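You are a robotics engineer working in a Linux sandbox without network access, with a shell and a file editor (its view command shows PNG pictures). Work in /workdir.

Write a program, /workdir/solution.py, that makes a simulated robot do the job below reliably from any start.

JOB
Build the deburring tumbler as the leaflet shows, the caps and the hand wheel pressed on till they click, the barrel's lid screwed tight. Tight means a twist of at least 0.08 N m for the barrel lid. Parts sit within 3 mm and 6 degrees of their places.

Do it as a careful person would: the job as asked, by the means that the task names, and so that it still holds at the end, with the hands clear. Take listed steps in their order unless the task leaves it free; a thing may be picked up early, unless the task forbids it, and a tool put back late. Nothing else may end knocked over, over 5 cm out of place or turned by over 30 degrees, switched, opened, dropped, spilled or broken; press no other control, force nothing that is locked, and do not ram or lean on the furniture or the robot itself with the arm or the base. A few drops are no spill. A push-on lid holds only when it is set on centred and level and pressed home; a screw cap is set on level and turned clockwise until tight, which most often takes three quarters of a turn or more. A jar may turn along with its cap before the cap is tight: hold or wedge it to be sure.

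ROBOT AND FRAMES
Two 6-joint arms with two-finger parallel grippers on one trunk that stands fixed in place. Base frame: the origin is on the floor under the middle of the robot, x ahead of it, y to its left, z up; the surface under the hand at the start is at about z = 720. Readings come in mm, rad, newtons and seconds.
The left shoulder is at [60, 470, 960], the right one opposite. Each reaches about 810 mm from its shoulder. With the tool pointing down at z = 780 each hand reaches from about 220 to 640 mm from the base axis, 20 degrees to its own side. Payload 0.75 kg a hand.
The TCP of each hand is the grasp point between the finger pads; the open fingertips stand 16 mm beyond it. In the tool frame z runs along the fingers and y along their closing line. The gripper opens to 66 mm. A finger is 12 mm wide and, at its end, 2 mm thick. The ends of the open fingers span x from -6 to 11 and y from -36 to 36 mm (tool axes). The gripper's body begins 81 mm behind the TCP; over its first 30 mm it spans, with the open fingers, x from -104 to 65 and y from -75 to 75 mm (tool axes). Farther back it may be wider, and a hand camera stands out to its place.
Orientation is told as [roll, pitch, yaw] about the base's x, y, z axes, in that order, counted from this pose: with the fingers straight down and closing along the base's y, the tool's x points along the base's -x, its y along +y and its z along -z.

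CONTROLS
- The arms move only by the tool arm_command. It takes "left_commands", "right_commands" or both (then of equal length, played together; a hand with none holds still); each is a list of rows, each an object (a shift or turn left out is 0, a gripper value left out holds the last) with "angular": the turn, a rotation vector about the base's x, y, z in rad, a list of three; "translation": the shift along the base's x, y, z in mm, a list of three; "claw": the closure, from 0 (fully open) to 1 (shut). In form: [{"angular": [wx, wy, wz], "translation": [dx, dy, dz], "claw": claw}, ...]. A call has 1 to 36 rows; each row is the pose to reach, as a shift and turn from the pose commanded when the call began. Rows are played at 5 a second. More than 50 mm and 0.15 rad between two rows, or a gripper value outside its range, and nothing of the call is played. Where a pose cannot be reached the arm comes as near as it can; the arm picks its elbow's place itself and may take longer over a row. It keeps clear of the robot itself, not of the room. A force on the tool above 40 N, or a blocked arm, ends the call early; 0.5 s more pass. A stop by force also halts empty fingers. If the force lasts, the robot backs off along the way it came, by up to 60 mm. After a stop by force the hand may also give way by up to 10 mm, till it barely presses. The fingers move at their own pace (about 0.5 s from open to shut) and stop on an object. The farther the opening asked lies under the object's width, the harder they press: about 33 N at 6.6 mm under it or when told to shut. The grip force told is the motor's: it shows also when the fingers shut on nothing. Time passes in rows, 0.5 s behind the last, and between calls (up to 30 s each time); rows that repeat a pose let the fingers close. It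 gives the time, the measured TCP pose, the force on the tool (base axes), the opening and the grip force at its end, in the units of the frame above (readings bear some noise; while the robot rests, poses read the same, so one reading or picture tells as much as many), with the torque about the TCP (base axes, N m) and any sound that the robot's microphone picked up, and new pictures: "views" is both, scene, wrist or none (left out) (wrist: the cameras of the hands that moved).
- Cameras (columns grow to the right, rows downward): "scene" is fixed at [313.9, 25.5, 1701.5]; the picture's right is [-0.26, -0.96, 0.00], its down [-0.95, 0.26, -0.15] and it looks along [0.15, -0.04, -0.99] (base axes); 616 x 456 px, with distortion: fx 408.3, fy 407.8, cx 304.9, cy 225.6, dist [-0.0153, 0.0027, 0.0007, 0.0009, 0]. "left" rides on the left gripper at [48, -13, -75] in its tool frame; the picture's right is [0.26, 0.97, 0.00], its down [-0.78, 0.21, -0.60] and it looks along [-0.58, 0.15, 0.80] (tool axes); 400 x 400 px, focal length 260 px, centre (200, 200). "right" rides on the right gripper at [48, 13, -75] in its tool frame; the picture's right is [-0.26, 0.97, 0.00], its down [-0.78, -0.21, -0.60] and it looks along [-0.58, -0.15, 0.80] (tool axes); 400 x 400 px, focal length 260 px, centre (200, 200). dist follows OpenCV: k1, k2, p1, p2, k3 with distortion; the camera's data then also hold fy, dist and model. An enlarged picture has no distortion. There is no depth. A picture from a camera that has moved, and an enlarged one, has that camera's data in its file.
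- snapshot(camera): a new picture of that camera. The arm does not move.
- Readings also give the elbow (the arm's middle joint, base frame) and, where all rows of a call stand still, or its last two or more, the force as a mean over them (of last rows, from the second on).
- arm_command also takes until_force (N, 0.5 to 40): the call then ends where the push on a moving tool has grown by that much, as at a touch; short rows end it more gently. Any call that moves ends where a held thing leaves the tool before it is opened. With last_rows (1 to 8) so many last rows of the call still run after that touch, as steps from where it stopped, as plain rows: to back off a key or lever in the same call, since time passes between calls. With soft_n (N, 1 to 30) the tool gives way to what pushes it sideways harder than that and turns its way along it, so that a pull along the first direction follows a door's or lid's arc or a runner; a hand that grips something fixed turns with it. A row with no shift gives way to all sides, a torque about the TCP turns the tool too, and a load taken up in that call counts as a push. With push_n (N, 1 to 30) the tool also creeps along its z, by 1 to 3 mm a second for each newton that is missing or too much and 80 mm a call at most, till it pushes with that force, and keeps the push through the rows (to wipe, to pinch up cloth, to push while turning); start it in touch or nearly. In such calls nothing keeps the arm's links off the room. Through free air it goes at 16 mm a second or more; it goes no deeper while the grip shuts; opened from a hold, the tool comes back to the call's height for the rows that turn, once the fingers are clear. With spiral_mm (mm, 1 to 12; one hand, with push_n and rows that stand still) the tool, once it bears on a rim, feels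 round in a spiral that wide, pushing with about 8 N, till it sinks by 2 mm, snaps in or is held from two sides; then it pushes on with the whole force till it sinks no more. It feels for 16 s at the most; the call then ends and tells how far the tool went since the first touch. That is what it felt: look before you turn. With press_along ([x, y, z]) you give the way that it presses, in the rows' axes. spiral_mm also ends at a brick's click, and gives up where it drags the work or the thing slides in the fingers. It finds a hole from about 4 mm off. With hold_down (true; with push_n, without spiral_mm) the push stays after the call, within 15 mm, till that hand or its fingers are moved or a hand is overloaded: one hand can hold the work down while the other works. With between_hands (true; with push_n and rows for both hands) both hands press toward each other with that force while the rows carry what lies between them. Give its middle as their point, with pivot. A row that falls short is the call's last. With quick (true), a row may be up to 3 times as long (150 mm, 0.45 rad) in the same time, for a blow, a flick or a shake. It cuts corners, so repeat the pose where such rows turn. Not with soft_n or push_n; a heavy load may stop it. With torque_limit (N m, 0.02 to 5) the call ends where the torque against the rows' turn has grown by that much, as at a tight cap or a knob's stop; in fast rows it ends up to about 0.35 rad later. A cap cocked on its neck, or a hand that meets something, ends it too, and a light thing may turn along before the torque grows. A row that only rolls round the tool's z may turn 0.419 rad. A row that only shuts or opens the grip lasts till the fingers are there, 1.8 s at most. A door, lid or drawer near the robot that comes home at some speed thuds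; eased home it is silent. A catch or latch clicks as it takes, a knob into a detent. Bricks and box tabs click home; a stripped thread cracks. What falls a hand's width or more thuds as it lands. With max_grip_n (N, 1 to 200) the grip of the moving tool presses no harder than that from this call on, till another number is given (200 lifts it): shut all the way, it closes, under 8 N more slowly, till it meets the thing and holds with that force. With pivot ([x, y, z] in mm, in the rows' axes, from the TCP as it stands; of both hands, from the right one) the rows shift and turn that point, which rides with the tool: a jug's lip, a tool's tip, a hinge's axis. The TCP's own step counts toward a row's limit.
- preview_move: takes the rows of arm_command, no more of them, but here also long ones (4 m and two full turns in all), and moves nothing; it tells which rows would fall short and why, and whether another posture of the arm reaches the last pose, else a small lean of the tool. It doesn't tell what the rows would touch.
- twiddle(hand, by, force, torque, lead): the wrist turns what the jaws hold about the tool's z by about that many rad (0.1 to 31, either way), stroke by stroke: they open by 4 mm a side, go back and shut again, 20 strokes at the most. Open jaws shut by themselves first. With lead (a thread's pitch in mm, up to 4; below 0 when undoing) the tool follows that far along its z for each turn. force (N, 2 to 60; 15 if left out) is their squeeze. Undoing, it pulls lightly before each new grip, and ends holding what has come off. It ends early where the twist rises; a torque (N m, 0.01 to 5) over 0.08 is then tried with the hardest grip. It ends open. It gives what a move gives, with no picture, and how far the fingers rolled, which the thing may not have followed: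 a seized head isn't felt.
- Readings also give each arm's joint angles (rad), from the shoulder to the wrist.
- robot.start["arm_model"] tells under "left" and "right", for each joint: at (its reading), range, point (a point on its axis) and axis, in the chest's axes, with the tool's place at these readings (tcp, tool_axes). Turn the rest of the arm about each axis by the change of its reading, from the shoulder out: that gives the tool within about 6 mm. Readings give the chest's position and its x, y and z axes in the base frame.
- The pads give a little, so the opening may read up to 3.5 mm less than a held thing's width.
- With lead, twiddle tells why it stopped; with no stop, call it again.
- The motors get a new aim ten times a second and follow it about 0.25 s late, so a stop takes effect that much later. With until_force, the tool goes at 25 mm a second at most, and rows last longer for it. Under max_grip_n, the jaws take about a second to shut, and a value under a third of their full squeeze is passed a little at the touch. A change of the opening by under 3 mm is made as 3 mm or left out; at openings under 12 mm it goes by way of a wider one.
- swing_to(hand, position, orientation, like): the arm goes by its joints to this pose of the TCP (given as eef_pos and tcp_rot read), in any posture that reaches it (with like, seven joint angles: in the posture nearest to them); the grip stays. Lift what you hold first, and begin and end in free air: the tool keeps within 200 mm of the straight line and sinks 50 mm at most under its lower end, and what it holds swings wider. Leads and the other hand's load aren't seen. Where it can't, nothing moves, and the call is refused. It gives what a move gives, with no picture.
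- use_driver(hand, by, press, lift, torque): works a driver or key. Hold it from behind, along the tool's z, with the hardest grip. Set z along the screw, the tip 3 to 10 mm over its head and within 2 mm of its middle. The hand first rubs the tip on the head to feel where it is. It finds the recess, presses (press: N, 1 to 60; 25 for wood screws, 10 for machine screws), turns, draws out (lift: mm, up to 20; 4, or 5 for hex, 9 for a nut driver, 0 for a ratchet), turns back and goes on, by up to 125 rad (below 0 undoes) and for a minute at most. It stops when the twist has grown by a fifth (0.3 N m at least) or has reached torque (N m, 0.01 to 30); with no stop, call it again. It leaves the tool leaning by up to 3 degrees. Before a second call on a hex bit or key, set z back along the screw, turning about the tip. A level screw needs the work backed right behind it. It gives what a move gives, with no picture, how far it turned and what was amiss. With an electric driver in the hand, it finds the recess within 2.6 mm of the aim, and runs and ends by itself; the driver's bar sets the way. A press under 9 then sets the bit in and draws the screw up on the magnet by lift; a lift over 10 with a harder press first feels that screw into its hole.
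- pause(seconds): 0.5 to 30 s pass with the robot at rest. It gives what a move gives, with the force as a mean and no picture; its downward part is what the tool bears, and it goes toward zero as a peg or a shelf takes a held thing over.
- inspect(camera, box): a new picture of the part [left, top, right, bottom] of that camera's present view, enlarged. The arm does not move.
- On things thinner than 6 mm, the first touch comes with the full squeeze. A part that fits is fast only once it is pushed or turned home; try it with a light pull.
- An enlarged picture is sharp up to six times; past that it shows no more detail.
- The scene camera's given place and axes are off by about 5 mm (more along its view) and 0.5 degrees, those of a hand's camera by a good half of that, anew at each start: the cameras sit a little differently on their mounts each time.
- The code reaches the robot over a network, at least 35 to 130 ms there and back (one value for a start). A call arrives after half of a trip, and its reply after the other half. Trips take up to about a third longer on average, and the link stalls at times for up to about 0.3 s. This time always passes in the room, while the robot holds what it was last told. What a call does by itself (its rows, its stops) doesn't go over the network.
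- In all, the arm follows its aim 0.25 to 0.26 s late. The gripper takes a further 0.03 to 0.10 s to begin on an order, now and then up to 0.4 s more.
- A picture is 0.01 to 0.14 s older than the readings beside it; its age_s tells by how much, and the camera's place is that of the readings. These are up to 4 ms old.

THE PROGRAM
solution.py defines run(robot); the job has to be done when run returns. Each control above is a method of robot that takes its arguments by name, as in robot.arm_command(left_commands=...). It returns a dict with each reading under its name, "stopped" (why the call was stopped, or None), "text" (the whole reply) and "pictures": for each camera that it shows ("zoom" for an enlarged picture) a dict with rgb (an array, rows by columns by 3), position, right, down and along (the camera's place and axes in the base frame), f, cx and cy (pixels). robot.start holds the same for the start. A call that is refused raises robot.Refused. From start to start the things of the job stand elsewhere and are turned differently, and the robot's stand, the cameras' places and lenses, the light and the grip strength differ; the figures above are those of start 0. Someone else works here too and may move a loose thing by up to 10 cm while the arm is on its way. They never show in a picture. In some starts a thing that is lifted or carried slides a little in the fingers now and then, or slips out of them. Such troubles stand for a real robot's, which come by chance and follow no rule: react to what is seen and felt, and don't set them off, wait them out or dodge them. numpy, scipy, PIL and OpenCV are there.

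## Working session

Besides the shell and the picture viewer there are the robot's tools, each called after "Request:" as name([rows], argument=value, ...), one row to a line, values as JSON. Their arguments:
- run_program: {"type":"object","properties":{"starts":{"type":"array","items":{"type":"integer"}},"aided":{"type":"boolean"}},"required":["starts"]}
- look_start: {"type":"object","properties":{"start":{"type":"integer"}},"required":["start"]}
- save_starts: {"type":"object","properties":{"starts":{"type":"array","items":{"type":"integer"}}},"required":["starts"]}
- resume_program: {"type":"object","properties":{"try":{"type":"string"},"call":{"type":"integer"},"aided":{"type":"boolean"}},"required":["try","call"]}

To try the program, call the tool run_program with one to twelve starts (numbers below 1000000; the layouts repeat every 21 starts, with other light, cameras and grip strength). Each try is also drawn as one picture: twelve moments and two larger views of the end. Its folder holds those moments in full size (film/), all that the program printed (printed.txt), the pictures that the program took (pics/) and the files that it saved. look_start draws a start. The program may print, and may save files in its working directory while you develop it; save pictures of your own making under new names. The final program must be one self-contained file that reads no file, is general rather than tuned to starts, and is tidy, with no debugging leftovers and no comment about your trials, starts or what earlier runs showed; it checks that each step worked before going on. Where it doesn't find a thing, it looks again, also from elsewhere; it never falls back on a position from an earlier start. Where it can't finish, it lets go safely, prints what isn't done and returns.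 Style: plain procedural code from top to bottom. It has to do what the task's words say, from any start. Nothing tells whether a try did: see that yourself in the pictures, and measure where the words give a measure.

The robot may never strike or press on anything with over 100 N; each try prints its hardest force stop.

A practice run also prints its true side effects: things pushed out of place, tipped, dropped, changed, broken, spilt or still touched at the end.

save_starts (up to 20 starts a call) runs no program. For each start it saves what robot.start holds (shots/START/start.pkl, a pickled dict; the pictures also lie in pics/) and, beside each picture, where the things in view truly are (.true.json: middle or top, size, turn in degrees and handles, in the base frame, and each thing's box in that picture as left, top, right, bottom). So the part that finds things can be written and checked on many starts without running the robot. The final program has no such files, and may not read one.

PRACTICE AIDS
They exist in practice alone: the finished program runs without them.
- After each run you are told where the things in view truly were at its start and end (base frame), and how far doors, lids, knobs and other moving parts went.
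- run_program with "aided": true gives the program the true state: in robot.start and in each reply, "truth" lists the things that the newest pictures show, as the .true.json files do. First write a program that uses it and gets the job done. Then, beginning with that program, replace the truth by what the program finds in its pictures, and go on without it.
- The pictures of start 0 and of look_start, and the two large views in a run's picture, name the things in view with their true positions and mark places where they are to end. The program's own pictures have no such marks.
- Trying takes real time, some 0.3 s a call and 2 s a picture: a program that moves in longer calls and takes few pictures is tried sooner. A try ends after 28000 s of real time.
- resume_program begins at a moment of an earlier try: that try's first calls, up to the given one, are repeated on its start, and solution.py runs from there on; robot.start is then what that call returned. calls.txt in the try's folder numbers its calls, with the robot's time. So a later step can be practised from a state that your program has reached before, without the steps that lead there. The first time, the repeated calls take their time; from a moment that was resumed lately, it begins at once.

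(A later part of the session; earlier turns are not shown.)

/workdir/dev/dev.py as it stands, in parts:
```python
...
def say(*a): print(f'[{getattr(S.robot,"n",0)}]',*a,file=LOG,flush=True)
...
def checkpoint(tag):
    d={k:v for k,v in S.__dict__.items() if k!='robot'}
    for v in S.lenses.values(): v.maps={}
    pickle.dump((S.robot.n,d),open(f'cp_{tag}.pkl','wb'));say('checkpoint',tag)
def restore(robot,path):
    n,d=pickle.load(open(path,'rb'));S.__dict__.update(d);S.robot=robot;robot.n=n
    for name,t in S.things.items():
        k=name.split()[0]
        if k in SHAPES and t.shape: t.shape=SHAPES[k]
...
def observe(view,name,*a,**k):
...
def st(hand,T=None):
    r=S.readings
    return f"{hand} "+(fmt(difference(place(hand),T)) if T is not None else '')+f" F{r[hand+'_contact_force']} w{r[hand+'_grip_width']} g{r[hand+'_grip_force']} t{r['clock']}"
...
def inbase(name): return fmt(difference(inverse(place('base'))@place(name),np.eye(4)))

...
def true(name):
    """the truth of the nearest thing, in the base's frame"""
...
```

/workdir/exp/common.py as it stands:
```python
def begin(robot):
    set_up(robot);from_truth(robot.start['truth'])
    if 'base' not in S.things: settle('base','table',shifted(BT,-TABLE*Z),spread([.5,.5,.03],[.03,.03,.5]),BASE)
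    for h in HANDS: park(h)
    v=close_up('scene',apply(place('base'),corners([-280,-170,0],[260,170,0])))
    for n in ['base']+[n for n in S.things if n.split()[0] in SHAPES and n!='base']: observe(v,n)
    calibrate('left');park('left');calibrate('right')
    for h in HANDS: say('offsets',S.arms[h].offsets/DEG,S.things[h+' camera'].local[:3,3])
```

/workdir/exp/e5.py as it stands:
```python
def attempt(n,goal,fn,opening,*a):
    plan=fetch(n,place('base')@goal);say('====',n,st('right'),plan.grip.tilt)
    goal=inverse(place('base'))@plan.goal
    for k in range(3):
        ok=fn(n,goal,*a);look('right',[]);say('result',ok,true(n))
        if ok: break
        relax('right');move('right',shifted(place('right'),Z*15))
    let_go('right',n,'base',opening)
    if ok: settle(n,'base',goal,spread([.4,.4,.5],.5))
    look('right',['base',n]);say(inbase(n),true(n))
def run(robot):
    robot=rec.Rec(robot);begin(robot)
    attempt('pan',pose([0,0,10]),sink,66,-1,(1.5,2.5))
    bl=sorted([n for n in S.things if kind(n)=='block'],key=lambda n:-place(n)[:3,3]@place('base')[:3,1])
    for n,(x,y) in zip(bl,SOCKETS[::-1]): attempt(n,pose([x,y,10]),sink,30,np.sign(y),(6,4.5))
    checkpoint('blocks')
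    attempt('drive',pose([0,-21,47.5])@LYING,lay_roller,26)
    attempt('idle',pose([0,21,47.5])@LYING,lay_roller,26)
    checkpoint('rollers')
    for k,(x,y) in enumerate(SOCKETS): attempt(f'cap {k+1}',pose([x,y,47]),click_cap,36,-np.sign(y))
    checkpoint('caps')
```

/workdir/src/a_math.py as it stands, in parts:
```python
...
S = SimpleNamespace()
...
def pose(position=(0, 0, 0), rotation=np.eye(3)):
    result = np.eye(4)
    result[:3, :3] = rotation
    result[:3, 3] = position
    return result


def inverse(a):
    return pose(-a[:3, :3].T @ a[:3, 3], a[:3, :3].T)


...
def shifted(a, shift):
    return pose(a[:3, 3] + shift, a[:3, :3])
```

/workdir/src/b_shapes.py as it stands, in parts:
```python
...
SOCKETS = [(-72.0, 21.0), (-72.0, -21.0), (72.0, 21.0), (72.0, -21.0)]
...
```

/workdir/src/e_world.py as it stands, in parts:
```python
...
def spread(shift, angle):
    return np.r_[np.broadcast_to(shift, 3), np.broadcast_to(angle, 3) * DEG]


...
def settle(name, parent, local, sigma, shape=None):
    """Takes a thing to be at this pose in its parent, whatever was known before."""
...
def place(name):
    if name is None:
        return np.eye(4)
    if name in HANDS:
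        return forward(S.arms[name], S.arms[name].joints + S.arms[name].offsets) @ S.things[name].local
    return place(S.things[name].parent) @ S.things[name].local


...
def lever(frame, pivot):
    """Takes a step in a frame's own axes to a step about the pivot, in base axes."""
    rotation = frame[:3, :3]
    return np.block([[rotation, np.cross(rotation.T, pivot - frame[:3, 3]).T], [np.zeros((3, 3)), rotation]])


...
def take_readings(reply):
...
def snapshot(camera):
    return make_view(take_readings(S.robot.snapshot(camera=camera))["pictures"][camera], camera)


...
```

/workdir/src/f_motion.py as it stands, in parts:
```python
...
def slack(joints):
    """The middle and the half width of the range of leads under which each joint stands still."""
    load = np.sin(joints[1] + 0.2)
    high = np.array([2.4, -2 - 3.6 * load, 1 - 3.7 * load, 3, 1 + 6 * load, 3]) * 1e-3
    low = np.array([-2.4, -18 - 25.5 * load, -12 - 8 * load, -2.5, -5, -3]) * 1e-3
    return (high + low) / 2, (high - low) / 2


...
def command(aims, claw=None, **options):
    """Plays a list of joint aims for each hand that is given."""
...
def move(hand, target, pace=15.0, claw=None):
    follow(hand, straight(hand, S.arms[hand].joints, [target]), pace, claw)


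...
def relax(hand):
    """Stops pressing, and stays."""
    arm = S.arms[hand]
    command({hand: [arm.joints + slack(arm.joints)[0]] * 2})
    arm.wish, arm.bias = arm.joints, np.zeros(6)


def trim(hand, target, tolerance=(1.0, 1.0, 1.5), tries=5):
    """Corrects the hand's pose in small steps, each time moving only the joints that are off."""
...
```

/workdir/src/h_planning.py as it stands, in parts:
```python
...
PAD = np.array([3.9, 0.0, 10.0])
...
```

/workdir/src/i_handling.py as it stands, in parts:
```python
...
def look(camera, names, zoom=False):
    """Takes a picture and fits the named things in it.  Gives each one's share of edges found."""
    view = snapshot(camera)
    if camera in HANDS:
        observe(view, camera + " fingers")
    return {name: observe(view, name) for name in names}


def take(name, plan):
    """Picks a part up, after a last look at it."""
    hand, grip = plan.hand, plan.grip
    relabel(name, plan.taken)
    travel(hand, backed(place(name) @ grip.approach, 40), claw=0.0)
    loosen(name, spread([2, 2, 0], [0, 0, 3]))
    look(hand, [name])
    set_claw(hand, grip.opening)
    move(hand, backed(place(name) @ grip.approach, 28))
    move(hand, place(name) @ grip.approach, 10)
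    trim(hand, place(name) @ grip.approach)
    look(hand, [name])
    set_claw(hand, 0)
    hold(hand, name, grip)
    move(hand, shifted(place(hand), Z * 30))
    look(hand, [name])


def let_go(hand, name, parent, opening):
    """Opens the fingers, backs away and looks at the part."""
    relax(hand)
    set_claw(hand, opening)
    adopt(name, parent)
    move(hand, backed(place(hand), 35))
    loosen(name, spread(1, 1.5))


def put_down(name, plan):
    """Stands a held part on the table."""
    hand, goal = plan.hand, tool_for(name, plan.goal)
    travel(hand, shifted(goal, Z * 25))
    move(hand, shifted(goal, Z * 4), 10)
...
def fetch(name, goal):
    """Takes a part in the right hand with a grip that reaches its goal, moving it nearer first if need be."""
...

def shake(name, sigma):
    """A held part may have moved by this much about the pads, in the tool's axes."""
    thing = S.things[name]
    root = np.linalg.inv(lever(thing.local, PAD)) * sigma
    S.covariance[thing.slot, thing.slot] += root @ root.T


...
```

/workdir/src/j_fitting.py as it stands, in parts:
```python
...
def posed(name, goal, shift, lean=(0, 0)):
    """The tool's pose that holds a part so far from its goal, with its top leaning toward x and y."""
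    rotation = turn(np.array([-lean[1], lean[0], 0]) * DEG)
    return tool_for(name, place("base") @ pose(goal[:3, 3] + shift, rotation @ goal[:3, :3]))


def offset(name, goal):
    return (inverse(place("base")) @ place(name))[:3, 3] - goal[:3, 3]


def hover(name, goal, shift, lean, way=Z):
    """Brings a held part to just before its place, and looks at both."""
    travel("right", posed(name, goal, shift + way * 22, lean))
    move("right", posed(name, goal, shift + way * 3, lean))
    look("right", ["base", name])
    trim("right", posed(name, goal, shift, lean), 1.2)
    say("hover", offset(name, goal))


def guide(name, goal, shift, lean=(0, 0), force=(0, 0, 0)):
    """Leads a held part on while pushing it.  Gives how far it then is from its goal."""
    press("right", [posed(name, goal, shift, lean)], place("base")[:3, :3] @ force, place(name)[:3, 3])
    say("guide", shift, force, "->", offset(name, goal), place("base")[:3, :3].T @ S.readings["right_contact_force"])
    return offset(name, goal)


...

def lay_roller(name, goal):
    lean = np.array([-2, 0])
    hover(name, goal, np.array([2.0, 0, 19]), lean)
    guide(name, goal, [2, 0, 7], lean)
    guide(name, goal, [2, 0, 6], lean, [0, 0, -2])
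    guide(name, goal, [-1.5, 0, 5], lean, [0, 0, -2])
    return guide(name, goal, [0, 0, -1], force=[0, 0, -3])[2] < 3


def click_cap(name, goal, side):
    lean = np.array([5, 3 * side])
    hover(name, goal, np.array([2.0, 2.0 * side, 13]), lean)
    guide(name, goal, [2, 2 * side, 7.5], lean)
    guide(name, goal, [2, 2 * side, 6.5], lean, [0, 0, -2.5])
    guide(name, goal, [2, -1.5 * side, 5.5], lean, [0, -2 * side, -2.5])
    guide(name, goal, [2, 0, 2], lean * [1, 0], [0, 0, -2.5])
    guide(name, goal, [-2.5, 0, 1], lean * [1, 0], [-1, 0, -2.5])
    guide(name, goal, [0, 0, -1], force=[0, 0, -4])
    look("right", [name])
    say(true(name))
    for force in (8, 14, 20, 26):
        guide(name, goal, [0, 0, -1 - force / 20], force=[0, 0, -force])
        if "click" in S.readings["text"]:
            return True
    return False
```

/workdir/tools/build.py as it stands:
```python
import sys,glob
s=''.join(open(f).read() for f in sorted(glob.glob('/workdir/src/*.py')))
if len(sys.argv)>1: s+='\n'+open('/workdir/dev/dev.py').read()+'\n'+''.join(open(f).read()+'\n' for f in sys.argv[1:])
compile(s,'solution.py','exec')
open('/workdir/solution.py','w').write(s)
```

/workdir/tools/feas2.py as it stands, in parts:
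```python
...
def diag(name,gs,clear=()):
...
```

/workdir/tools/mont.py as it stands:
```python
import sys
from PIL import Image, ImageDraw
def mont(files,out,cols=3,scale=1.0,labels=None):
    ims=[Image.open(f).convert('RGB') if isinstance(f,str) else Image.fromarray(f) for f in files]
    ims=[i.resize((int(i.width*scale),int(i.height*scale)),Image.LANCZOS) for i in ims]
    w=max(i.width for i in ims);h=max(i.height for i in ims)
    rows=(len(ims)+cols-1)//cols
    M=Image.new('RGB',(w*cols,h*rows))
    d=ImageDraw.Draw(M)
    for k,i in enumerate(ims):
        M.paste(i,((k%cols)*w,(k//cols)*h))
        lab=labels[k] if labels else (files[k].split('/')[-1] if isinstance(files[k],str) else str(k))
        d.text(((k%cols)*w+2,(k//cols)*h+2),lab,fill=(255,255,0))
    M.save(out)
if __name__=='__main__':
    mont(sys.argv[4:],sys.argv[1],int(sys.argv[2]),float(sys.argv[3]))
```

View /workdir/v/m.jpg

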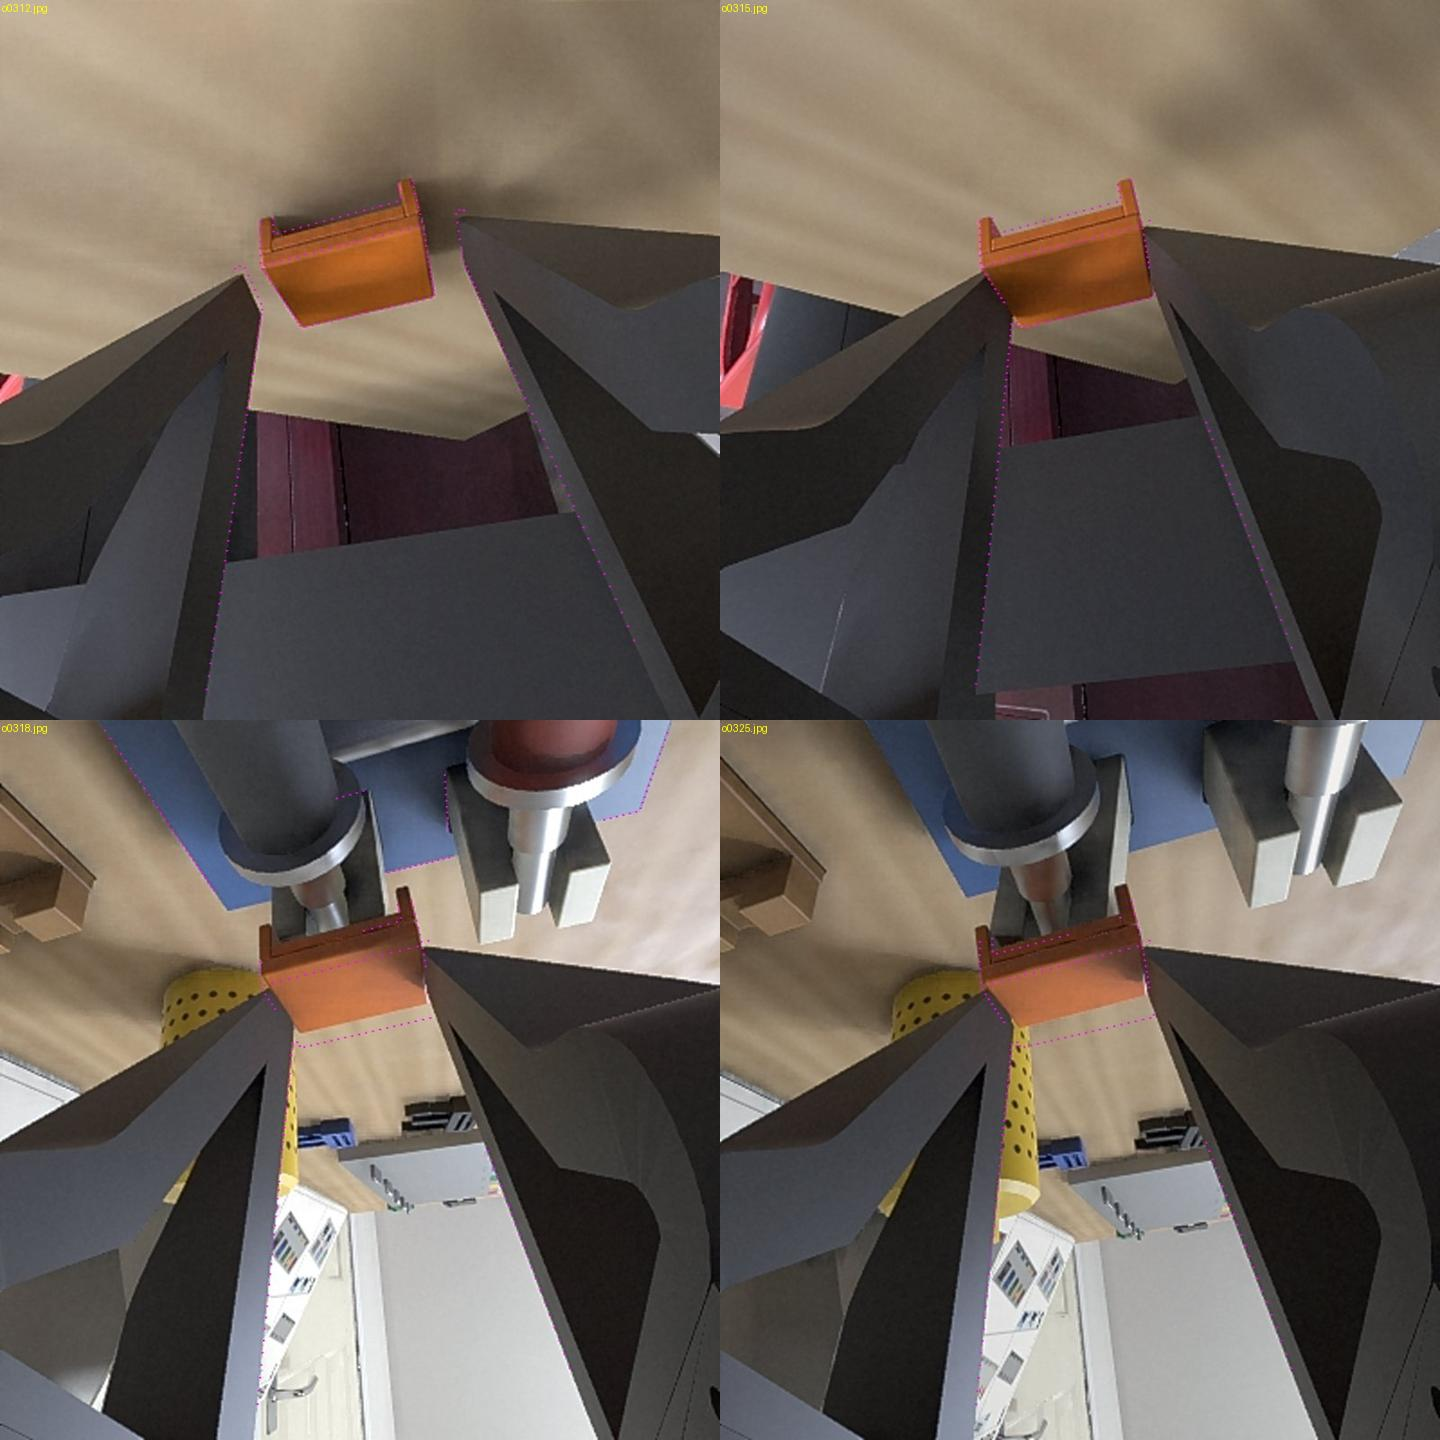

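```bash
cd /workdir && cp -r src bak/src_0340 && python3 - <<'E'
import re
def sub(f,a,b):
    s=open(f).read(); assert a in s,(f,a); open(f,'w').write(s.replace(a,b,1))
sub('src/f_motion.py','''    command({hand: [arm.joints + slack(arm.joints)[0]] * 2})
''','''    rest = arm.joints + slack(arm.joints)[0]
    command({hand: np.linspace(arm.aim, rest, int(abs(rest - arm.aim).sum() / 0.06) + 3)[1:]})
''')
sub('src/b_shapes.py','lip=5.0','lip=6.4')
sub('src/i_handling.py','''    move(hand, shifted(place(hand), Z * 30))
    look(hand, [name])
''','''    move(hand, shifted(place(hand), Z * 30))
    check_hold(hand, name)


def check_hold(hand, name, others=()):
    """Looks at a held part, which may have slid in the fingers."""
    view = snapshot(hand)
    observe(view, hand + " fingers")
    for other in others:
        observe(view, other)
    down = place(hand)[2, :3] * [1, 0, 1]
    for slide, swing in ((1.5, 1.5), (4, 7)):
        shake(name, spread([slide / 4, 0.1, slide / 4], [0.2, swing, 0.2]), np.r_[down * slide, 0, 0, 0])
        if (observe(view, name, 0.5) or 0) >= 0.5:
            return True
    return False
''')
sub('src/i_handling.py','''def shake(name, sigma):
    """A held part may have moved by this much about the pads, in the tool's axes."""
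    thing = S.things[name]
    root = np.linalg.inv(lever(thing.local, PAD)) * sigma
''','''def shake(name, sigma, slide=np.zeros(6)):
    """A held part may have moved by this much about the pads, in the tool's axes."""
    thing = S.things[name]
    root = np.linalg.solve(lever(thing.local, PAD), np.c_[np.diag(sigma), slide])
''')
sub('src/j_fitting.py','''    look("right", ["base", name])
''','''    say("held", check_hold("right", name, ["base"]))
''')
s=open('src/j_fitting.py').read()
s=s[:s.index('def lay_roller')]+'''def lay_roller(name, goal):
    lean = np.array([-7, 0])
    hover(name, goal, np.array([4.0, 0, 25]), lean)
    guide(name, goal, [4, 0, 12], lean)
    guide(name, goal, [-2.5, 0, 11], lean)
    guide(name, goal, [-2, 0, 1])
    return guide(name, goal, [0, 0, -1], force=[0, 0, -3])[2] < 2.5


def click_cap(name, goal, side):
    lean = np.array([5, 4 * side])
    hover(name, goal, np.array([2.0, 2.0 * side, 15]), lean)
    guide(name, goal, [2, 2 * side, 7.5], lean)
    guide(name, goal, [2, 2 * side, 6.5], lean, [0, 0, -2.5])
    guide(name, goal, [2, -1.5 * side, 5.5], lean, [0, -1.5 * side, -2.5])
    if guide(name, goal, [2, 0, 2], lean * [1, 0], [0, 0, -2.5])[2] > 7:
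        return False
    guide(name, goal, [-2.5, 0, 1], lean * [1, 0], [-1, 0, -2.5])
    guide(name, goal, [0, 0, -1], force=[0, 0, -4])
    look("right", [name])
    say(true(name))
    for force in (8, 14, 20, 26):
        guide(name, goal, [0, 0, -1 - force / 20], force=[0, 0, -force])
        if "click" in S.readings["text"]:
            return True
    return False
'''
open('src/j_fitting.py','w').write(s)
E
python3 tools/build.py exp/common.py exp/e5.py
```

```text
(no output)
```

Request:
run_program(starts=[3], aided=true)

```text
start 3: the program crashed; ended at 403 s after 304 calls; force stops 0; side effects: none; picture: runs/017_start3/film.png
truly, at the start (base frame, mm): chip pan middle [430.0, -8.0, 730.0], turned -131.0 degrees; bearing block middle [564.0, 188.0, 743.0], turned -124.0 degrees; bearing block middle [559.0, 124.0, 743.0], turned -124.0 degrees; bearing block middle [494.0, 49.0, 743.0], turned -128.0 degrees; bearing block middle [515.0, 82.0, 743.0], turned -104.0 degrees; drive roller middle [583.0, -188.0, 740.0], turned 138.0 degrees; idle roller middle [627.0, -213.0, 740.0], turned 138.0 degrees; tumbler barrel middle [668.0, -62.0, 769.0], turned 80.0 degrees; bearing cap middle [241.0, -203.0, 726.0], turned -177.0 degrees; bearing cap middle [333.0, -40.0, 726.0], turned -140.0 degrees; bearing cap middle [291.0, -82.0, 726.0], turned -125.0 degrees; bearing cap middle [335.0, -110.0, 726.0], turned -161.0 degrees; hand wheel middle [386.0, -250.0, 729.0], turned 21.0 degrees; barrel lid middle [346.0, -299.0, 727.0], turned 53.0 degrees; tumbler base middle [491.0, -110.0, 730.0], turned -135.0 degrees; roller rest middle [608.0, -196.0, 731.0], turned -132.0 degrees
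truly, at the end (base frame, mm): chip pan middle [490.0, -110.0, 740.0], turned -135.0 degrees; bearing block middle [562.0, -75.0, 756.0], turned -134.0 degrees; bearing block middle [455.0, -176.0, 753.0], turned -135.0 degrees; bearing block middle [425.0, -146.0, 753.0], turned -135.0 degrees; bearing block middle [527.0, -43.0, 753.0], turned -135.0 degrees; drive roller middle [468.0, -102.0, 767.0], turned 135.0 degrees; idle roller middle [512.0, -125.0, 770.0], turned 130.0 degrees; tumbler barrel middle [668.0, -62.0, 769.0], turned 80.0 degrees; bearing cap middle [545.0, -57.0, 755.0], turned 54.0 degrees; bearing cap middle [333.0, -40.0, 726.0], turned -140.0 degrees; bearing cap middle [291.0, -82.0, 726.0], turned -125.0 degrees; bearing cap middle [335.0, -110.0, 726.0], turned -161.0 degrees; hand wheel middle [386.0, -250.0, 729.0], turned 21.0 degrees; barrel lid middle [346.0, -299.0, 727.0], turned 53.0 degrees; tumbler base middle [491.0, -110.0, 730.0], turned -135.0 degrees; roller rest middle [610.0, -198.0, 731.0], turned -132.0 degrees
Traceback (most recent call last):
  File "solution.py", line 1419, in run
    for k,(x,y) in enumerate(SOCKETS): attempt(f'cap {k+1}',pose([x,y,47]),click_cap,36,-np.sign(y))
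                                       ~~~~~~~^^^^^^^^^^^^^^^^^^^^^^^^^^^^^^^^^^^^^^^^^^^^^^^^^^^^^^
  File "solution.py", line 1401, in attempt
    plan=fetch(n,place('base')@goal);say('====',n,st('right'),plan.grip.tilt)
  File "solution.py", line 1194, in fetch
    raise Trouble(f"no grip takes the {name} to its place")
<run_path>.Trouble: no grip takes the cap 2 to its place
```

```bash
cd /workdir && grep -v " obs " runs/017_start3/dev.txt | sed 's/np.float64//g; s/base \[491.0, -110.0, 730.0\] -135.0//' | cut -c1-170 | tail -n 100
```

```text
[22] offsets [-1.41  1.85 -3.79  0.77  5.43 -5.83] [ 51.27 -13.57 -79.08]
[22] offsets [-0.63  0.2  -0.47  0.94  1.12 -4.81] [ 44.17  11.69 -71.7 ]
[32] ==== pan right  F[1.7, 1.9, -7.1] w55.9 g27.6 t47.1 10
[35] held True
[35] hover [ 3.73  2.07 15.36]
[36] guide [2.5, 2.5, 9] (0, 0, 0) -> [0.04 2.51 9.93] [ 7.14 -0.77  3.8 ]
[37] guide [2.5, 2.5, 8] [0, 0, -3] -> [-0.42  3.17  9.11] [ 2.97 -0.42  9.1 ]
[38] guide [-2, -1.5, 7] [-1, -2.5, -3.5] -> [-0.61 -0.98  2.  ] [12.02  2.42  2.1 ]
[39] guide [-1, -1, 3] [0, -1, -3.5] -> [-0.64 -0.97  0.65] [-15.42   2.38  -3.6 ]
[40] guide [0, 0, -1] [0, 0, -5] -> [-0.84 -1.17 -0.26] [-10.89   0.83  -1.4 ]
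[41] result True TRUE chip pan [ 0.7 -0.7 21. ] yaw -135.0 tilt 1 
[45] [-0.01 -0.47  9.    0.13  0.03  0.18] TRUE chip pan [ 0.7 -0.7 20. ] yaw -135.0 tilt 0 
[54] ==== block 3 right  F[6.5, 8.2, -5.6] w23.2 g28.2 t72.7 30
[57] held True
[59] hover [ 2.11  2.58 14.57]
[60] guide [2.5, (2.5), 9] (0, 0, 0) -> [0.85 3.02 9.87] [6.57 0.65 3.8 ]
[61] guide [2.5, (2.5), 8] [0, 0, -3] -> [-0.65  2.84  9.85] [7.28 0.22 8.3 ]
[62] guide [-2, (-1.5), 7] [-1, (-2.5), -3.5] -> [-3.11  1.86  9.39] [ 9.54  4.33 10.  ]
[63] guide [-1, (-1.0), 3] [0, (-1.0), -3.5] -> [-2.5  -0.68  5.05] [-10.96  -0.09  -4.6 ]
[64] guide [0, 0, -1] [0, 0, -5] -> [-1.   -0.32  0.6 ] [-9.76  1.54 -1.9 ]
[65] result True TRUE bearing block [ 71.4 -21.9  34. ] yaw -135.0 tilt 2 
[69] [ 72.04 -20.93   9.83   0.11  -0.02   0.09] TRUE bearing block [ 72.1 -21.2  33. ] yaw -135.0 tilt 0 
[101] ==== block 2 right  F[2.1, 4.2, -5.8] w23.2 g27.9 t136.2 20
[104] held True
[105] hover [ 2.71 -2.37 15.06]
[106] guide [2.5, (-2.5), 9] (0, 0, 0) -> [ 2.54 -2.24 10.02] [ 6.51 -1.26  5.5 ]
[107] guide [2.5, (-2.5), 8] [0, 0, -3] -> [ 1.4  -2.13  9.91] [ 8.7  -1.33 11.1 ]
[108] guide [-2, (1.5), 7] [-1, (2.5), -3.5] -> [-0.28  0.51  3.56] [14.15 -4.93  6.8 ]
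[109] guide [-1, (1.0), 3] [0, (1.0), -3.5] -> [-0.68  0.45  1.72] [-11.45   0.41  -4.3 ]
[110] guide [0, 0, -1] [0, 0, -5] -> [-0.52  0.33 -0.29] [-10.26   2.32  -0.3 ]
[111] result True TRUE bearing block [71.4 20.5 33. ] yaw -135.0 tilt 2 
[115] [72.06 20.82 10.05  0.16  0.01 -0.1 ] TRUE bearing block [71.4 20.5 33. ] yaw -135.0 tilt 0 
[147] ==== block 4 right  F[0.7, 2.4, -6.3] w23.2 g27.8 t198.4 25
[150] held True
[151] hover [ 2.93  1.99 14.1 ]
[152] guide [2.5, (2.5), 9] (0, 0, 0) -> [ 1.67  2.67 10.23] [ 9.9  -0.12  3.2 ]
[153] guide [2.5, (2.5), 8] [0, 0, -3] -> [1.05 2.95 9.84] [2.05 0.78 8.4 ]
[154] guide [-2, (-1.5), 7] [-1, (-2.5), -3.5] -> [-2.81  0.89  9.16] [16.61  2.23  9.3 ]
[155] guide [-1, (-1.0), 3] [0, (-1.0), -3.5] -> [-1.87 -0.62  2.97] [-21.36   1.23  -2.  ]
[156] guide [0, 0, -1] [0, 0, -5] -> [-0.65 -0.07 -0.01] [-16.69   0.39   1.3 ]
[157] result True TRUE bearing block [-72.1 -21.2  33. ] yaw -135.0 tilt 2 
[161] [-72.02 -20.98   9.97  -0.01  -0.07   0.03] TRUE bearing block [-72.8 -20.5  33. ] yaw -135.0 tilt 0 
[191] ==== block 1 right  F[1.2, 1.2, -5.9] w23.2 g28.3 t259.1 25
[194] held True
[194] hover [ 1.96 -2.66 16.05]
[195] guide [2.5, (-2.5), 9] (0, 0, 0) -> [ 0.87 -2.68  9.71] [-10.54   0.89   8.5 ]
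[196] guide [2.5, (-2.5), 8] [0, 0, -3] -> [ 0.45 -2.45  9.6 ] [ 4.95 -0.55 11.3 ]
[197] guide [-2, (1.5), 7] [-1, (2.5), -3.5] -> [-0.01  0.57  2.55] [17.9  -5.68  5.7 ]
[198] guide [-1, (1.0), 3] [0, (1.0), -3.5] -> [0.02 0.6  0.53] [-16.12   0.95  -0.9 ]
[199] guide [0, 0, -1] [0, 0, -5] -> [-0.04  0.7  -0.3 ] [-15.14   1.94   0.4 ]
[200] result True TRUE bearing block [-72.1  21.2  33. ] yaw -135.0 tilt 1 
[204] [-71.97  20.86   9.91   0.18   0.01  -0.01] TRUE bearing block [-72.1  21.2  33. ] yaw -135.0 tilt 0 
[204] checkpoint blocks
[214] ==== drive right  F[0.9, 1.4, -7.2] w17.1 g27.8 t287.7 15
[217] held True
[218] hover [ 4.35 -0.24 24.26]
[219] guide [4, 0, 12] (0, 0, 0) -> [ 4.87  0.32 10.04] [-1.42  1.13  1.6 ]
[220] guide [-2.5, 0, 11] (0, 0, 0) -> [-2.2   0.69 10.08] [13.58  0.04  0.6 ]
[221] guide [-2, 0, 1] (0, 0, 0) -> [-2.29 -0.19  1.16] [-13.22  -0.25  -4.2 ]
[222] guide [0, 0, -1] [0, 0, -3] -> [-1.24 -0.23  0.71] [-13.79   0.46  -0.2 ]
[223] result True TRUE drive roller [  9.9 -21.2  48. ] yaw 133.0 tilt 90 
[227] [  -0.18  -21.28   47.11 -126.63   -0.19 -127.76] TRUE drive roller [ 10.6 -21.9  47. ] yaw 135.0 tilt 90 
[236] ==== idle right  F[4.6, 2.1, -7.2] w17.1 g27.8 t315.1 15
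[239] held True
[242] hover [ 4.68 -0.84 24.14]
[243] guide [4, 0, 12] (0, 0, 0) -> [ 3.99  0.48 10.69] [-1.49  0.35  3.  ]
[244] guide [-2.5, 0, 11] (0, 0, 0) -> [-2.32  1.61  9.53] [12.87 -2.09  1.8 ]
[245] guide [-2, 0, 1] (0, 0, 0) -> [-2.46  0.57  2.25] [-12.09   1.03  -3.5 ]
[246] guide [0, 0, -1] [0, 0, -3] -> [-1.25  0.02  0.33] [-14.    1.8  -2.4]
[247] result True TRUE idle roller [-1.4 21.2 48. ] yaw 136.0 tilt 90 
[251] [  -0.08   20.93   47.38 -127.22   -0.32 -127.06] TRUE idle roller [-1.4 21.2 47. ] yaw 135.0 tilt 90 
[251] checkpoint rollers
[263] ==== cap 1 right  F[4.7, 5.1, -6.0] w29.3 g28.0 t350.3 25
[266] held True
[267] hover [ 1.45 -1.83 15.78]
[268] guide [2, (-2.0), 7.5] (0, 0, 0) -> [ 1.38 -2.28  9.59] [ 4.31 -0.76  8.1 ]
[269] guide [2, (-2.0), 6.5] [0, 0, -2.5] -> [ 0.56 -2.38  9.51] [ 2.4  -0.56 11.9 ]
[270] guide [2, (1.5), 5.5] [0, (1.5), -2.5] -> [-0.6   5.76  9.12] [14.93 -3.7  11.01]
[271] guide [2, 0, 2] [0, 0, -2.5] -> [-0.78  7.2   9.71] [ 9.9  -0.25 11.5 ]
[272] result False TRUE bearing cap [-73.5  28.3  62. ] yaw 45.0 tilt 7 
[277] held True
[278] hover [ 2.19 -1.71 14.92]
[279] guide [2, (-2.0), 7.5] (0, 0, 0) -> [ 1.34 -2.08  9.45] [1.34 0.08 5.6 ]
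[280] guide [2, (-2.0), 6.5] [0, 0, -2.5] -> [ 1.08 -2.4   8.67] [ 7.78 -1.53 12.  ]
[281] guide [2, (1.5), 5.5] [0, (1.5), -2.5] -> [ 0.21 -1.08  8.98] [12.67 -3.57 10.2 ]
[282] guide [2, 0, 2] [0, 0, -2.5] -> [-1.    0.22  9.96] [ 7.21 -2.1  13.4 ]
[283] result False TRUE bearing cap [-73.5  21.2  63. ] yaw 45.0 tilt 7 
[288] held True
[293] hover [ 2.05 -2.14 14.1 ]
[294] guide [2, (-2.0), 7.5] (0, 0, 0) -> [ 1.8  -1.9   8.61] [ 0.64 -1.48  5.9 ]
[295] guide [2, (-2.0), 6.5] [0, 0, -2.5] -> [ 1.42 -1.4   7.93] [ 7.49 -0.68 10.5 ]
[296] guide [2, (1.5), 5.5] [0, (1.5), -2.5] -> [ 1.14 -0.48  7.13] [ 8.56 -2.45  9.8 ]
[297] guide [2, 0, 2] [0, 0, -2.5] -> [-0.14  0.15  8.32] [10.18 -1.52 12.9 ]
[298] result False TRUE bearing cap [-72.1  21.2  61. ] yaw 46.0 tilt 7 
[304] [-72.13  19.93  70.55   0.32   4.76   1.04] TRUE bearing block [-75.   25.5  36. ] yaw -134.0 tilt 17 
```

```bash
cd /workdir && ls runs/017_start3/o02[6-9]* runs/017_start3/o03* && python3 - <<'E'
import sys;sys.path.insert(0,'tools')
from mont import mont
from PIL import Image
import numpy as np
fs=['0266','0272','0277','0283','0298','0304']
ims=[np.array(Image.open(f'runs/017_start3/o{f}.jpg').crop((200,0,600,400)).resize((520,520),Image.LANCZOS)) for f in fs]
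mont(ims,'v/m.jpg',3,1,fs)
E
```

```text
runs/017_start3/o0260.jpg
runs/017_start3/o0263.jpg
runs/017_start3/o0266.jpg
runs/017_start3/o0272.jpg
runs/017_start3/o0277.jpg
runs/017_start3/o0283.jpg
runs/017_start3/o0288.jpg
runs/017_start3/o0298.jpg
runs/017_start3/o0304.jpg
```

View /workdir/v/m.jpg

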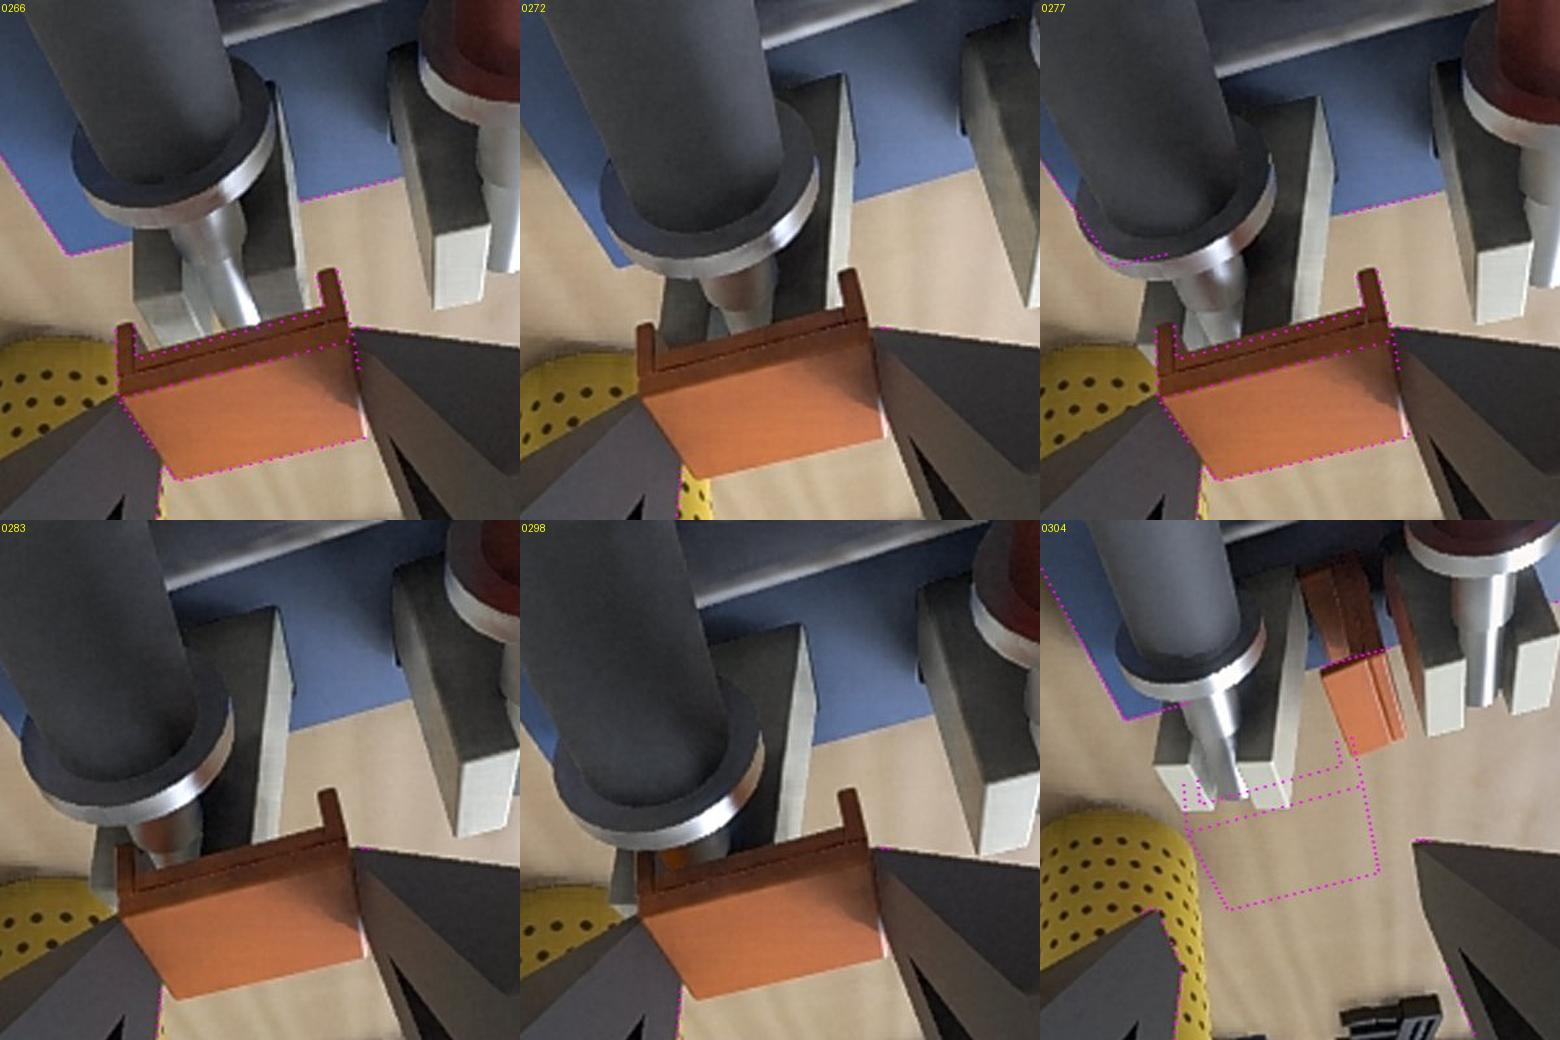

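```bash
cd /workdir && cat exp/e6.py; python3 - <<'E'
s=open('src/j_fitting.py').read()
s=s[:s.index('def click_cap')]+'''def poise(name, goal, shift, lean):
    """Brings a held part to an exact height, touching nothing."""
    guide(name, goal, np.array(shift) + Z, lean)
    trim("right", posed(name, goal, shift, lean), (1.2, 1.2, 0.7))
    say("poise", offset(name, goal))


def click_cap(name, goal, side):
    lean = np.array([0, 14 * side])
    hover(name, goal, np.array([1.0, 3.0 * side, 16]), lean)
    poise(name, goal, [1, 3 * side, 9], lean)
    guide(name, goal, [1, -2 * side, 9], lean)
    look("right", [])
    guide(name, goal, [1, -2 * side, 5.5])
    look("right", [])
    say(true(name))
    poise(name, goal, [1, 0, 2.6], (12, 0))
    look("right", [])
    guide(name, goal, [-3.5, 0, 2.6], (12, 0))
    look("right", [])
    guide(name, goal, [-2, 0, 0.5])
    if guide(name, goal, [0, 0, -1], force=[0, 0, -3])[2] > 5:
        return False
    look("right", [name])
    say(true(name))
    for force in (8, 14, 20, 26):
        guide(name, goal, [0, 0, -1 - force / 20], force=[0, 0, -force])
        if "click" in S.readings["text"]:
            return True
    return False
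'''
open('src/j_fitting.py','w').write(s)
E
cat > exp/e7.py <<'E'
def attempt(n,goal,fn,opening,*a):
    plan=fetch(n,place('base')@goal);say('====',n,st('right'),plan.grip.tilt)
    goal=inverse(place('base'))@plan.goal
    for k in range(2):
        ok=fn(n,goal,*a);look('right',[]);say('result',ok,true(n))
        if ok: break
        relax('right');move('right',shifted(place('right'),Z*15))
    let_go('right',n,'base',opening)
    if ok: settle(n,'base',goal,spread([.4,.4,.5],.5))
    look('right',['base',n]);say(inbase(n),true(n))
def run(robot):
    robot=rec.Rec(robot);restore(robot,'/workdir/runs/017_start3/cp_rollers.pkl');take_readings(robot.start)
    for n in ('drive','idle','pan'): say(true(n))
    for k,(x,y) in enumerate(SOCKETS): attempt(f'cap {k+1}',pose([x,y,47]),click_cap,36,-np.sign(y))
    checkpoint('caps')
E
python3 tools/build.py exp/common.py exp/e7.py; sed -n 248,256p runs/017_start3/calls.txt | cut -c1-150
```

```text
def run(robot):
    robot=rec.Rec(robot);set_up(robot);from_truth(robot.start['truth'])
    if 'base' not in S.things: settle('base','table',shifted(BT,-TABLE*Z),spread([.5,.5,.03],[.03,.03,.5]),BASE)
    for h in HANDS: park(h)
    calibrate('right')
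    h='right';a=S.arms[h];B=place('base');R=B[:3,:3]
    for p,tilt in (([-60,-85,0],20),([120,-10,0],5),([120,-10,0],45)):
        p=apply(B,p);rot=aimed(heading(-R[:,0]),tilt*DEG);T=pose(p-rot@[4,0,16],rot)
        travel(h,shifted(T,Z*30),claw=1.0);move(h,shifted(T,Z*5));trim(h,shifted(T,Z*5));move(h,shifted(T,-Z*3),2)
        T=place(h);tip=lambda:apply(place(h),[4,0,16]);p0=tip();say('tilt',tilt,a.joints)
        for F in ([0,0,-2],[0,0,-5],[0,0,-10],[0,0,-20],[0,0,-28],[0,0,-20],[0,3,-20],[0,6,-20],[0,-3,-20],[0,-6,-20],[0,0,-20],[6,0,-20],[-6,0,-20],[0,0,-10],[0,0,0]):
            press(h,[T],R@F,tip())
            say(F,'read',R.T@S.readings[h+'_contact_force'],'tip',R.T@(tip()-p0),'rot',R.T@difference(place(h),T)[3:]/DEG,'lead',(a.aim-a.joints)*1e3)
        move(h,shifted(T,Z*40))
248 332.3 s arm_command
249 333.2 s arm_command
250 334.8 s arm_command
251 334.8 s snapshot
252 341.5 s arm_command
253 341.6 s snapshot
254 342.6 s arm_command
255 343.7 s arm_command
256 345.3 s arm_command
```

Request:
resume_program(try="017_start3", call=251, aided=true)

```text
start 3: the program crashed; ended at 436 s after 71 calls; force stops 0; side effects: none; picture: runs/018_start3/film.png
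truly, at the start (base frame, mm): chip pan middle [430.0, -8.0, 730.0], turned -131.0 degrees; bearing block middle [564.0, 188.0, 743.0], turned -124.0 degrees; bearing block middle [559.0, 124.0, 743.0], turned -124.0 degrees; bearing block middle [494.0, 49.0, 743.0], turned -128.0 degrees; bearing block middle [515.0, 82.0, 743.0], turned -104.0 degrees; drive roller middle [583.0, -188.0, 740.0], turned 138.0 degrees; idle roller middle [627.0, -213.0, 740.0], turned 138.0 degrees; tumbler barrel middle [668.0, -62.0, 769.0], turned 80.0 degrees; bearing cap middle [241.0, -203.0, 726.0], turned -177.0 degrees; bearing cap middle [333.0, -40.0, 726.0], turned -140.0 degrees; bearing cap middle [291.0, -82.0, 726.0], turned -125.0 degrees; bearing cap middle [335.0, -110.0, 726.0], turned -161.0 degrees; hand wheel middle [386.0, -250.0, 729.0], turned 21.0 degrees; barrel lid middle [346.0, -299.0, 727.0], turned 53.0 degrees; tumbler base middle [491.0, -110.0, 730.0], turned -135.0 degrees; roller rest middle [608.0, -196.0, 731.0], turned -132.0 degrees
truly, at the end (base frame, mm): chip pan middle [490.0, -110.0, 740.0], turned -135.0 degrees; bearing block middle [557.0, -73.0, 753.0], turned -135.0 degrees; bearing block middle [456.0, -175.0, 753.0], turned -135.0 degrees; bearing block middle [425.0, -146.0, 753.0], turned -135.0 degrees; bearing block middle [527.0, -43.0, 753.0], turned -135.0 degrees; drive roller middle [468.0, -102.0, 767.0], turned 135.0 degrees; idle roller middle [506.0, -125.0, 767.0], turned -45.0 degrees; tumbler barrel middle [668.0, -62.0, 769.0], turned 80.0 degrees; bearing cap middle [557.0, -73.0, 773.0], turned 45.0 degrees; bearing cap middle [333.0, -40.0, 726.0], turned -140.0 degrees; bearing cap middle [291.0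, -82.0, 726.0], turned -125.0 degrees; bearing cap middle [335.0, -110.0, 726.0], turned -161.0 degrees; hand wheel middle [386.0, -250.0, 729.0], turned 21.0 degrees; barrel lid middle [346.0, -299.0, 727.0], turned 53.0 degrees; tumbler base middle [491.0, -110.0, 730.0], turned -135.0 degrees; roller rest middle [610.0, -198.0, 731.0], turned -132.0 degrees
Traceback (most recent call last):
  File "solution.py", line 1426, in run
    for k,(x,y) in enumerate(SOCKETS): attempt(f'cap {k+1}',pose([x,y,47]),click_cap,36,-np.sign(y))
                                       ~~~~~~~^^^^^^^^^^^^^^^^^^^^^^^^^^^^^^^^^^^^^^^^^^^^^^^^^^^^^^
  File "solution.py", line 1414, in attempt
    plan=fetch(n,place('base')@goal);say('====',n,st('right'),plan.grip.tilt)
  File "solution.py", line 1194, in fetch
    raise Trouble(f"no grip takes the {name} to its place")
<run_path>.Trouble: no grip takes the cap 2 to its place
```

```bash
cd /workdir && cat > tools/log.sh <<'E'
#!/bin/bash
d=${2:-$(ls -d /workdir/runs/* | tail -n 1)}
echo $d; grep -v " obs " $d/dev.txt | sed 's/np.float64//g; s/base \[491.0, -110.0, 730.0\] -135.0//; s/ (0, 0, 0)//' | cut -c1-${W:-170} | tail -n ${1:-80}
E
chmod +x tools/log.sh; tools/log.sh 120
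```

```text
/workdir/runs/018_start3
[251] TRUE drive roller [ 10.6 -21.9  47. ] yaw 135.0 tilt 90 
[251] TRUE idle roller [-1.4 21.2 47. ] yaw 135.0 tilt 90 
[251] TRUE chip pan [ 0.7 -0.7 20. ] yaw -135.0 tilt 0 
[261] ==== cap 1 right  F[4.3, 4.2, -5.1] w29.3 g28.1 t349.1 25
[264] held True
[267] hover [ 0.26 -3.47 15.67]
[268] guide [ 1. -3. 10.] -> [ 1.54 -3.6   7.27] [-0.49 -0.64  3.2 ]
[272] poise [ 0.97 -2.79  8.8 ]
[273] guide [1, (2.0), 9] -> [ 1.43 -0.04  9.11] [-10.46  -0.6   -4.  ]
[275] guide [1, (2.0), 5.5] -> [-1.42  1.89  9.91] [ 3.68 -1.26  4.7 ]
[276] TRUE bearing cap [-75.   22.6  62. ] yaw 45.0 tilt 2 
[277] guide [1.  0.  3.6] -> [-2.61  1.79 11.95] [-9.83  1.88 -1.5 ]
[282] poise [-3.21  1.38 11.58]
[284] guide [-3.5, 0, 2.6] -> [-8.86  1.74 13.13] [12.52 -1.3  11.2 ]
[286] guide [-2, 0, 0.5] -> [-7.32  0.99 11.03] [13.01 -1.09 10.7 ]
[287] guide [0, 0, -1] [0, 0, -3] -> [-3.06  1.   10.1 ] [-8.84  1.04  6.  ]
[288] result False TRUE bearing cap [-76.4  21.2  63. ] yaw 45.0 tilt 1 
[293] held True
[294] hover [ 0.78 -3.29 14.84]
[295] guide [ 1. -3. 10.] -> [ 1.05 -2.37  8.58] [-2.55  0.56  3.3 ]
[295] poise [ 1.05 -2.37  8.58]
[296] guide [1, (2.0), 9] -> [1.25 0.15 6.76] [ 4.67 -0.13  2.7 ]
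[298] guide [1, (2.0), 5.5] -> [0.68 0.87 5.2 ] [12.8  -1.73  2.6 ]
[299] TRUE bearing cap [-72.8  21.9  58. ] yaw 45.0 tilt 1 
[300] guide [1.  0.  3.6] -> [1.17 0.73 4.19] [-9.48  1.1  -3.8 ]
[305] poise [0.9  1.24 3.55]
[307] guide [-3.5, 0, 2.6] -> [-2.91  1.08  3.82] [17.19 -2.42  7.91]
[309] guide [-2, 0, 0.5] -> [-3.79  0.45  2.65] [13.65 -1.58  4.8 ]
[310] guide [0, 0, -1] [0, 0, -3] -> [-0.87  0.48  2.03] [-13.8    2.43   1.3 ]
[311] TRUE bearing cap [-73.5  21.2  55. ] yaw 45.0 tilt 3 
[312] guide [0, 0, -1.4] [0, 0, -8] -> [0.52 0.15 1.39] [ 2.47 -0.77 11.4 ]
[313] guide [0, 0, -1.7] [0, 0, -14] -> [0.85 0.03 0.58] [-6.87  1.33 20.8 ]
[314]    !! None ['heard: snap']
[314] guide [0, 0, -2.0] [0, 0, -20] -> [ 1.61  0.64 -0.53] [ 5.65  0.17 31.2 ]
[315] guide [0, 0, -2.3] [0, 0, -26] -> [ 2.46  0.45 -1.33] [ 1.33 -1.19 39.3 ]
[316] result False TRUE bearing cap [-70.7  21.2  53. ] yaw 45.0 tilt 2 
[322] [-69.82  20.93  60.04  -0.13  -1.78   0.47] TRUE bearing cap [-72.8  20.5  53. ] yaw 45.0 tilt 0 
```

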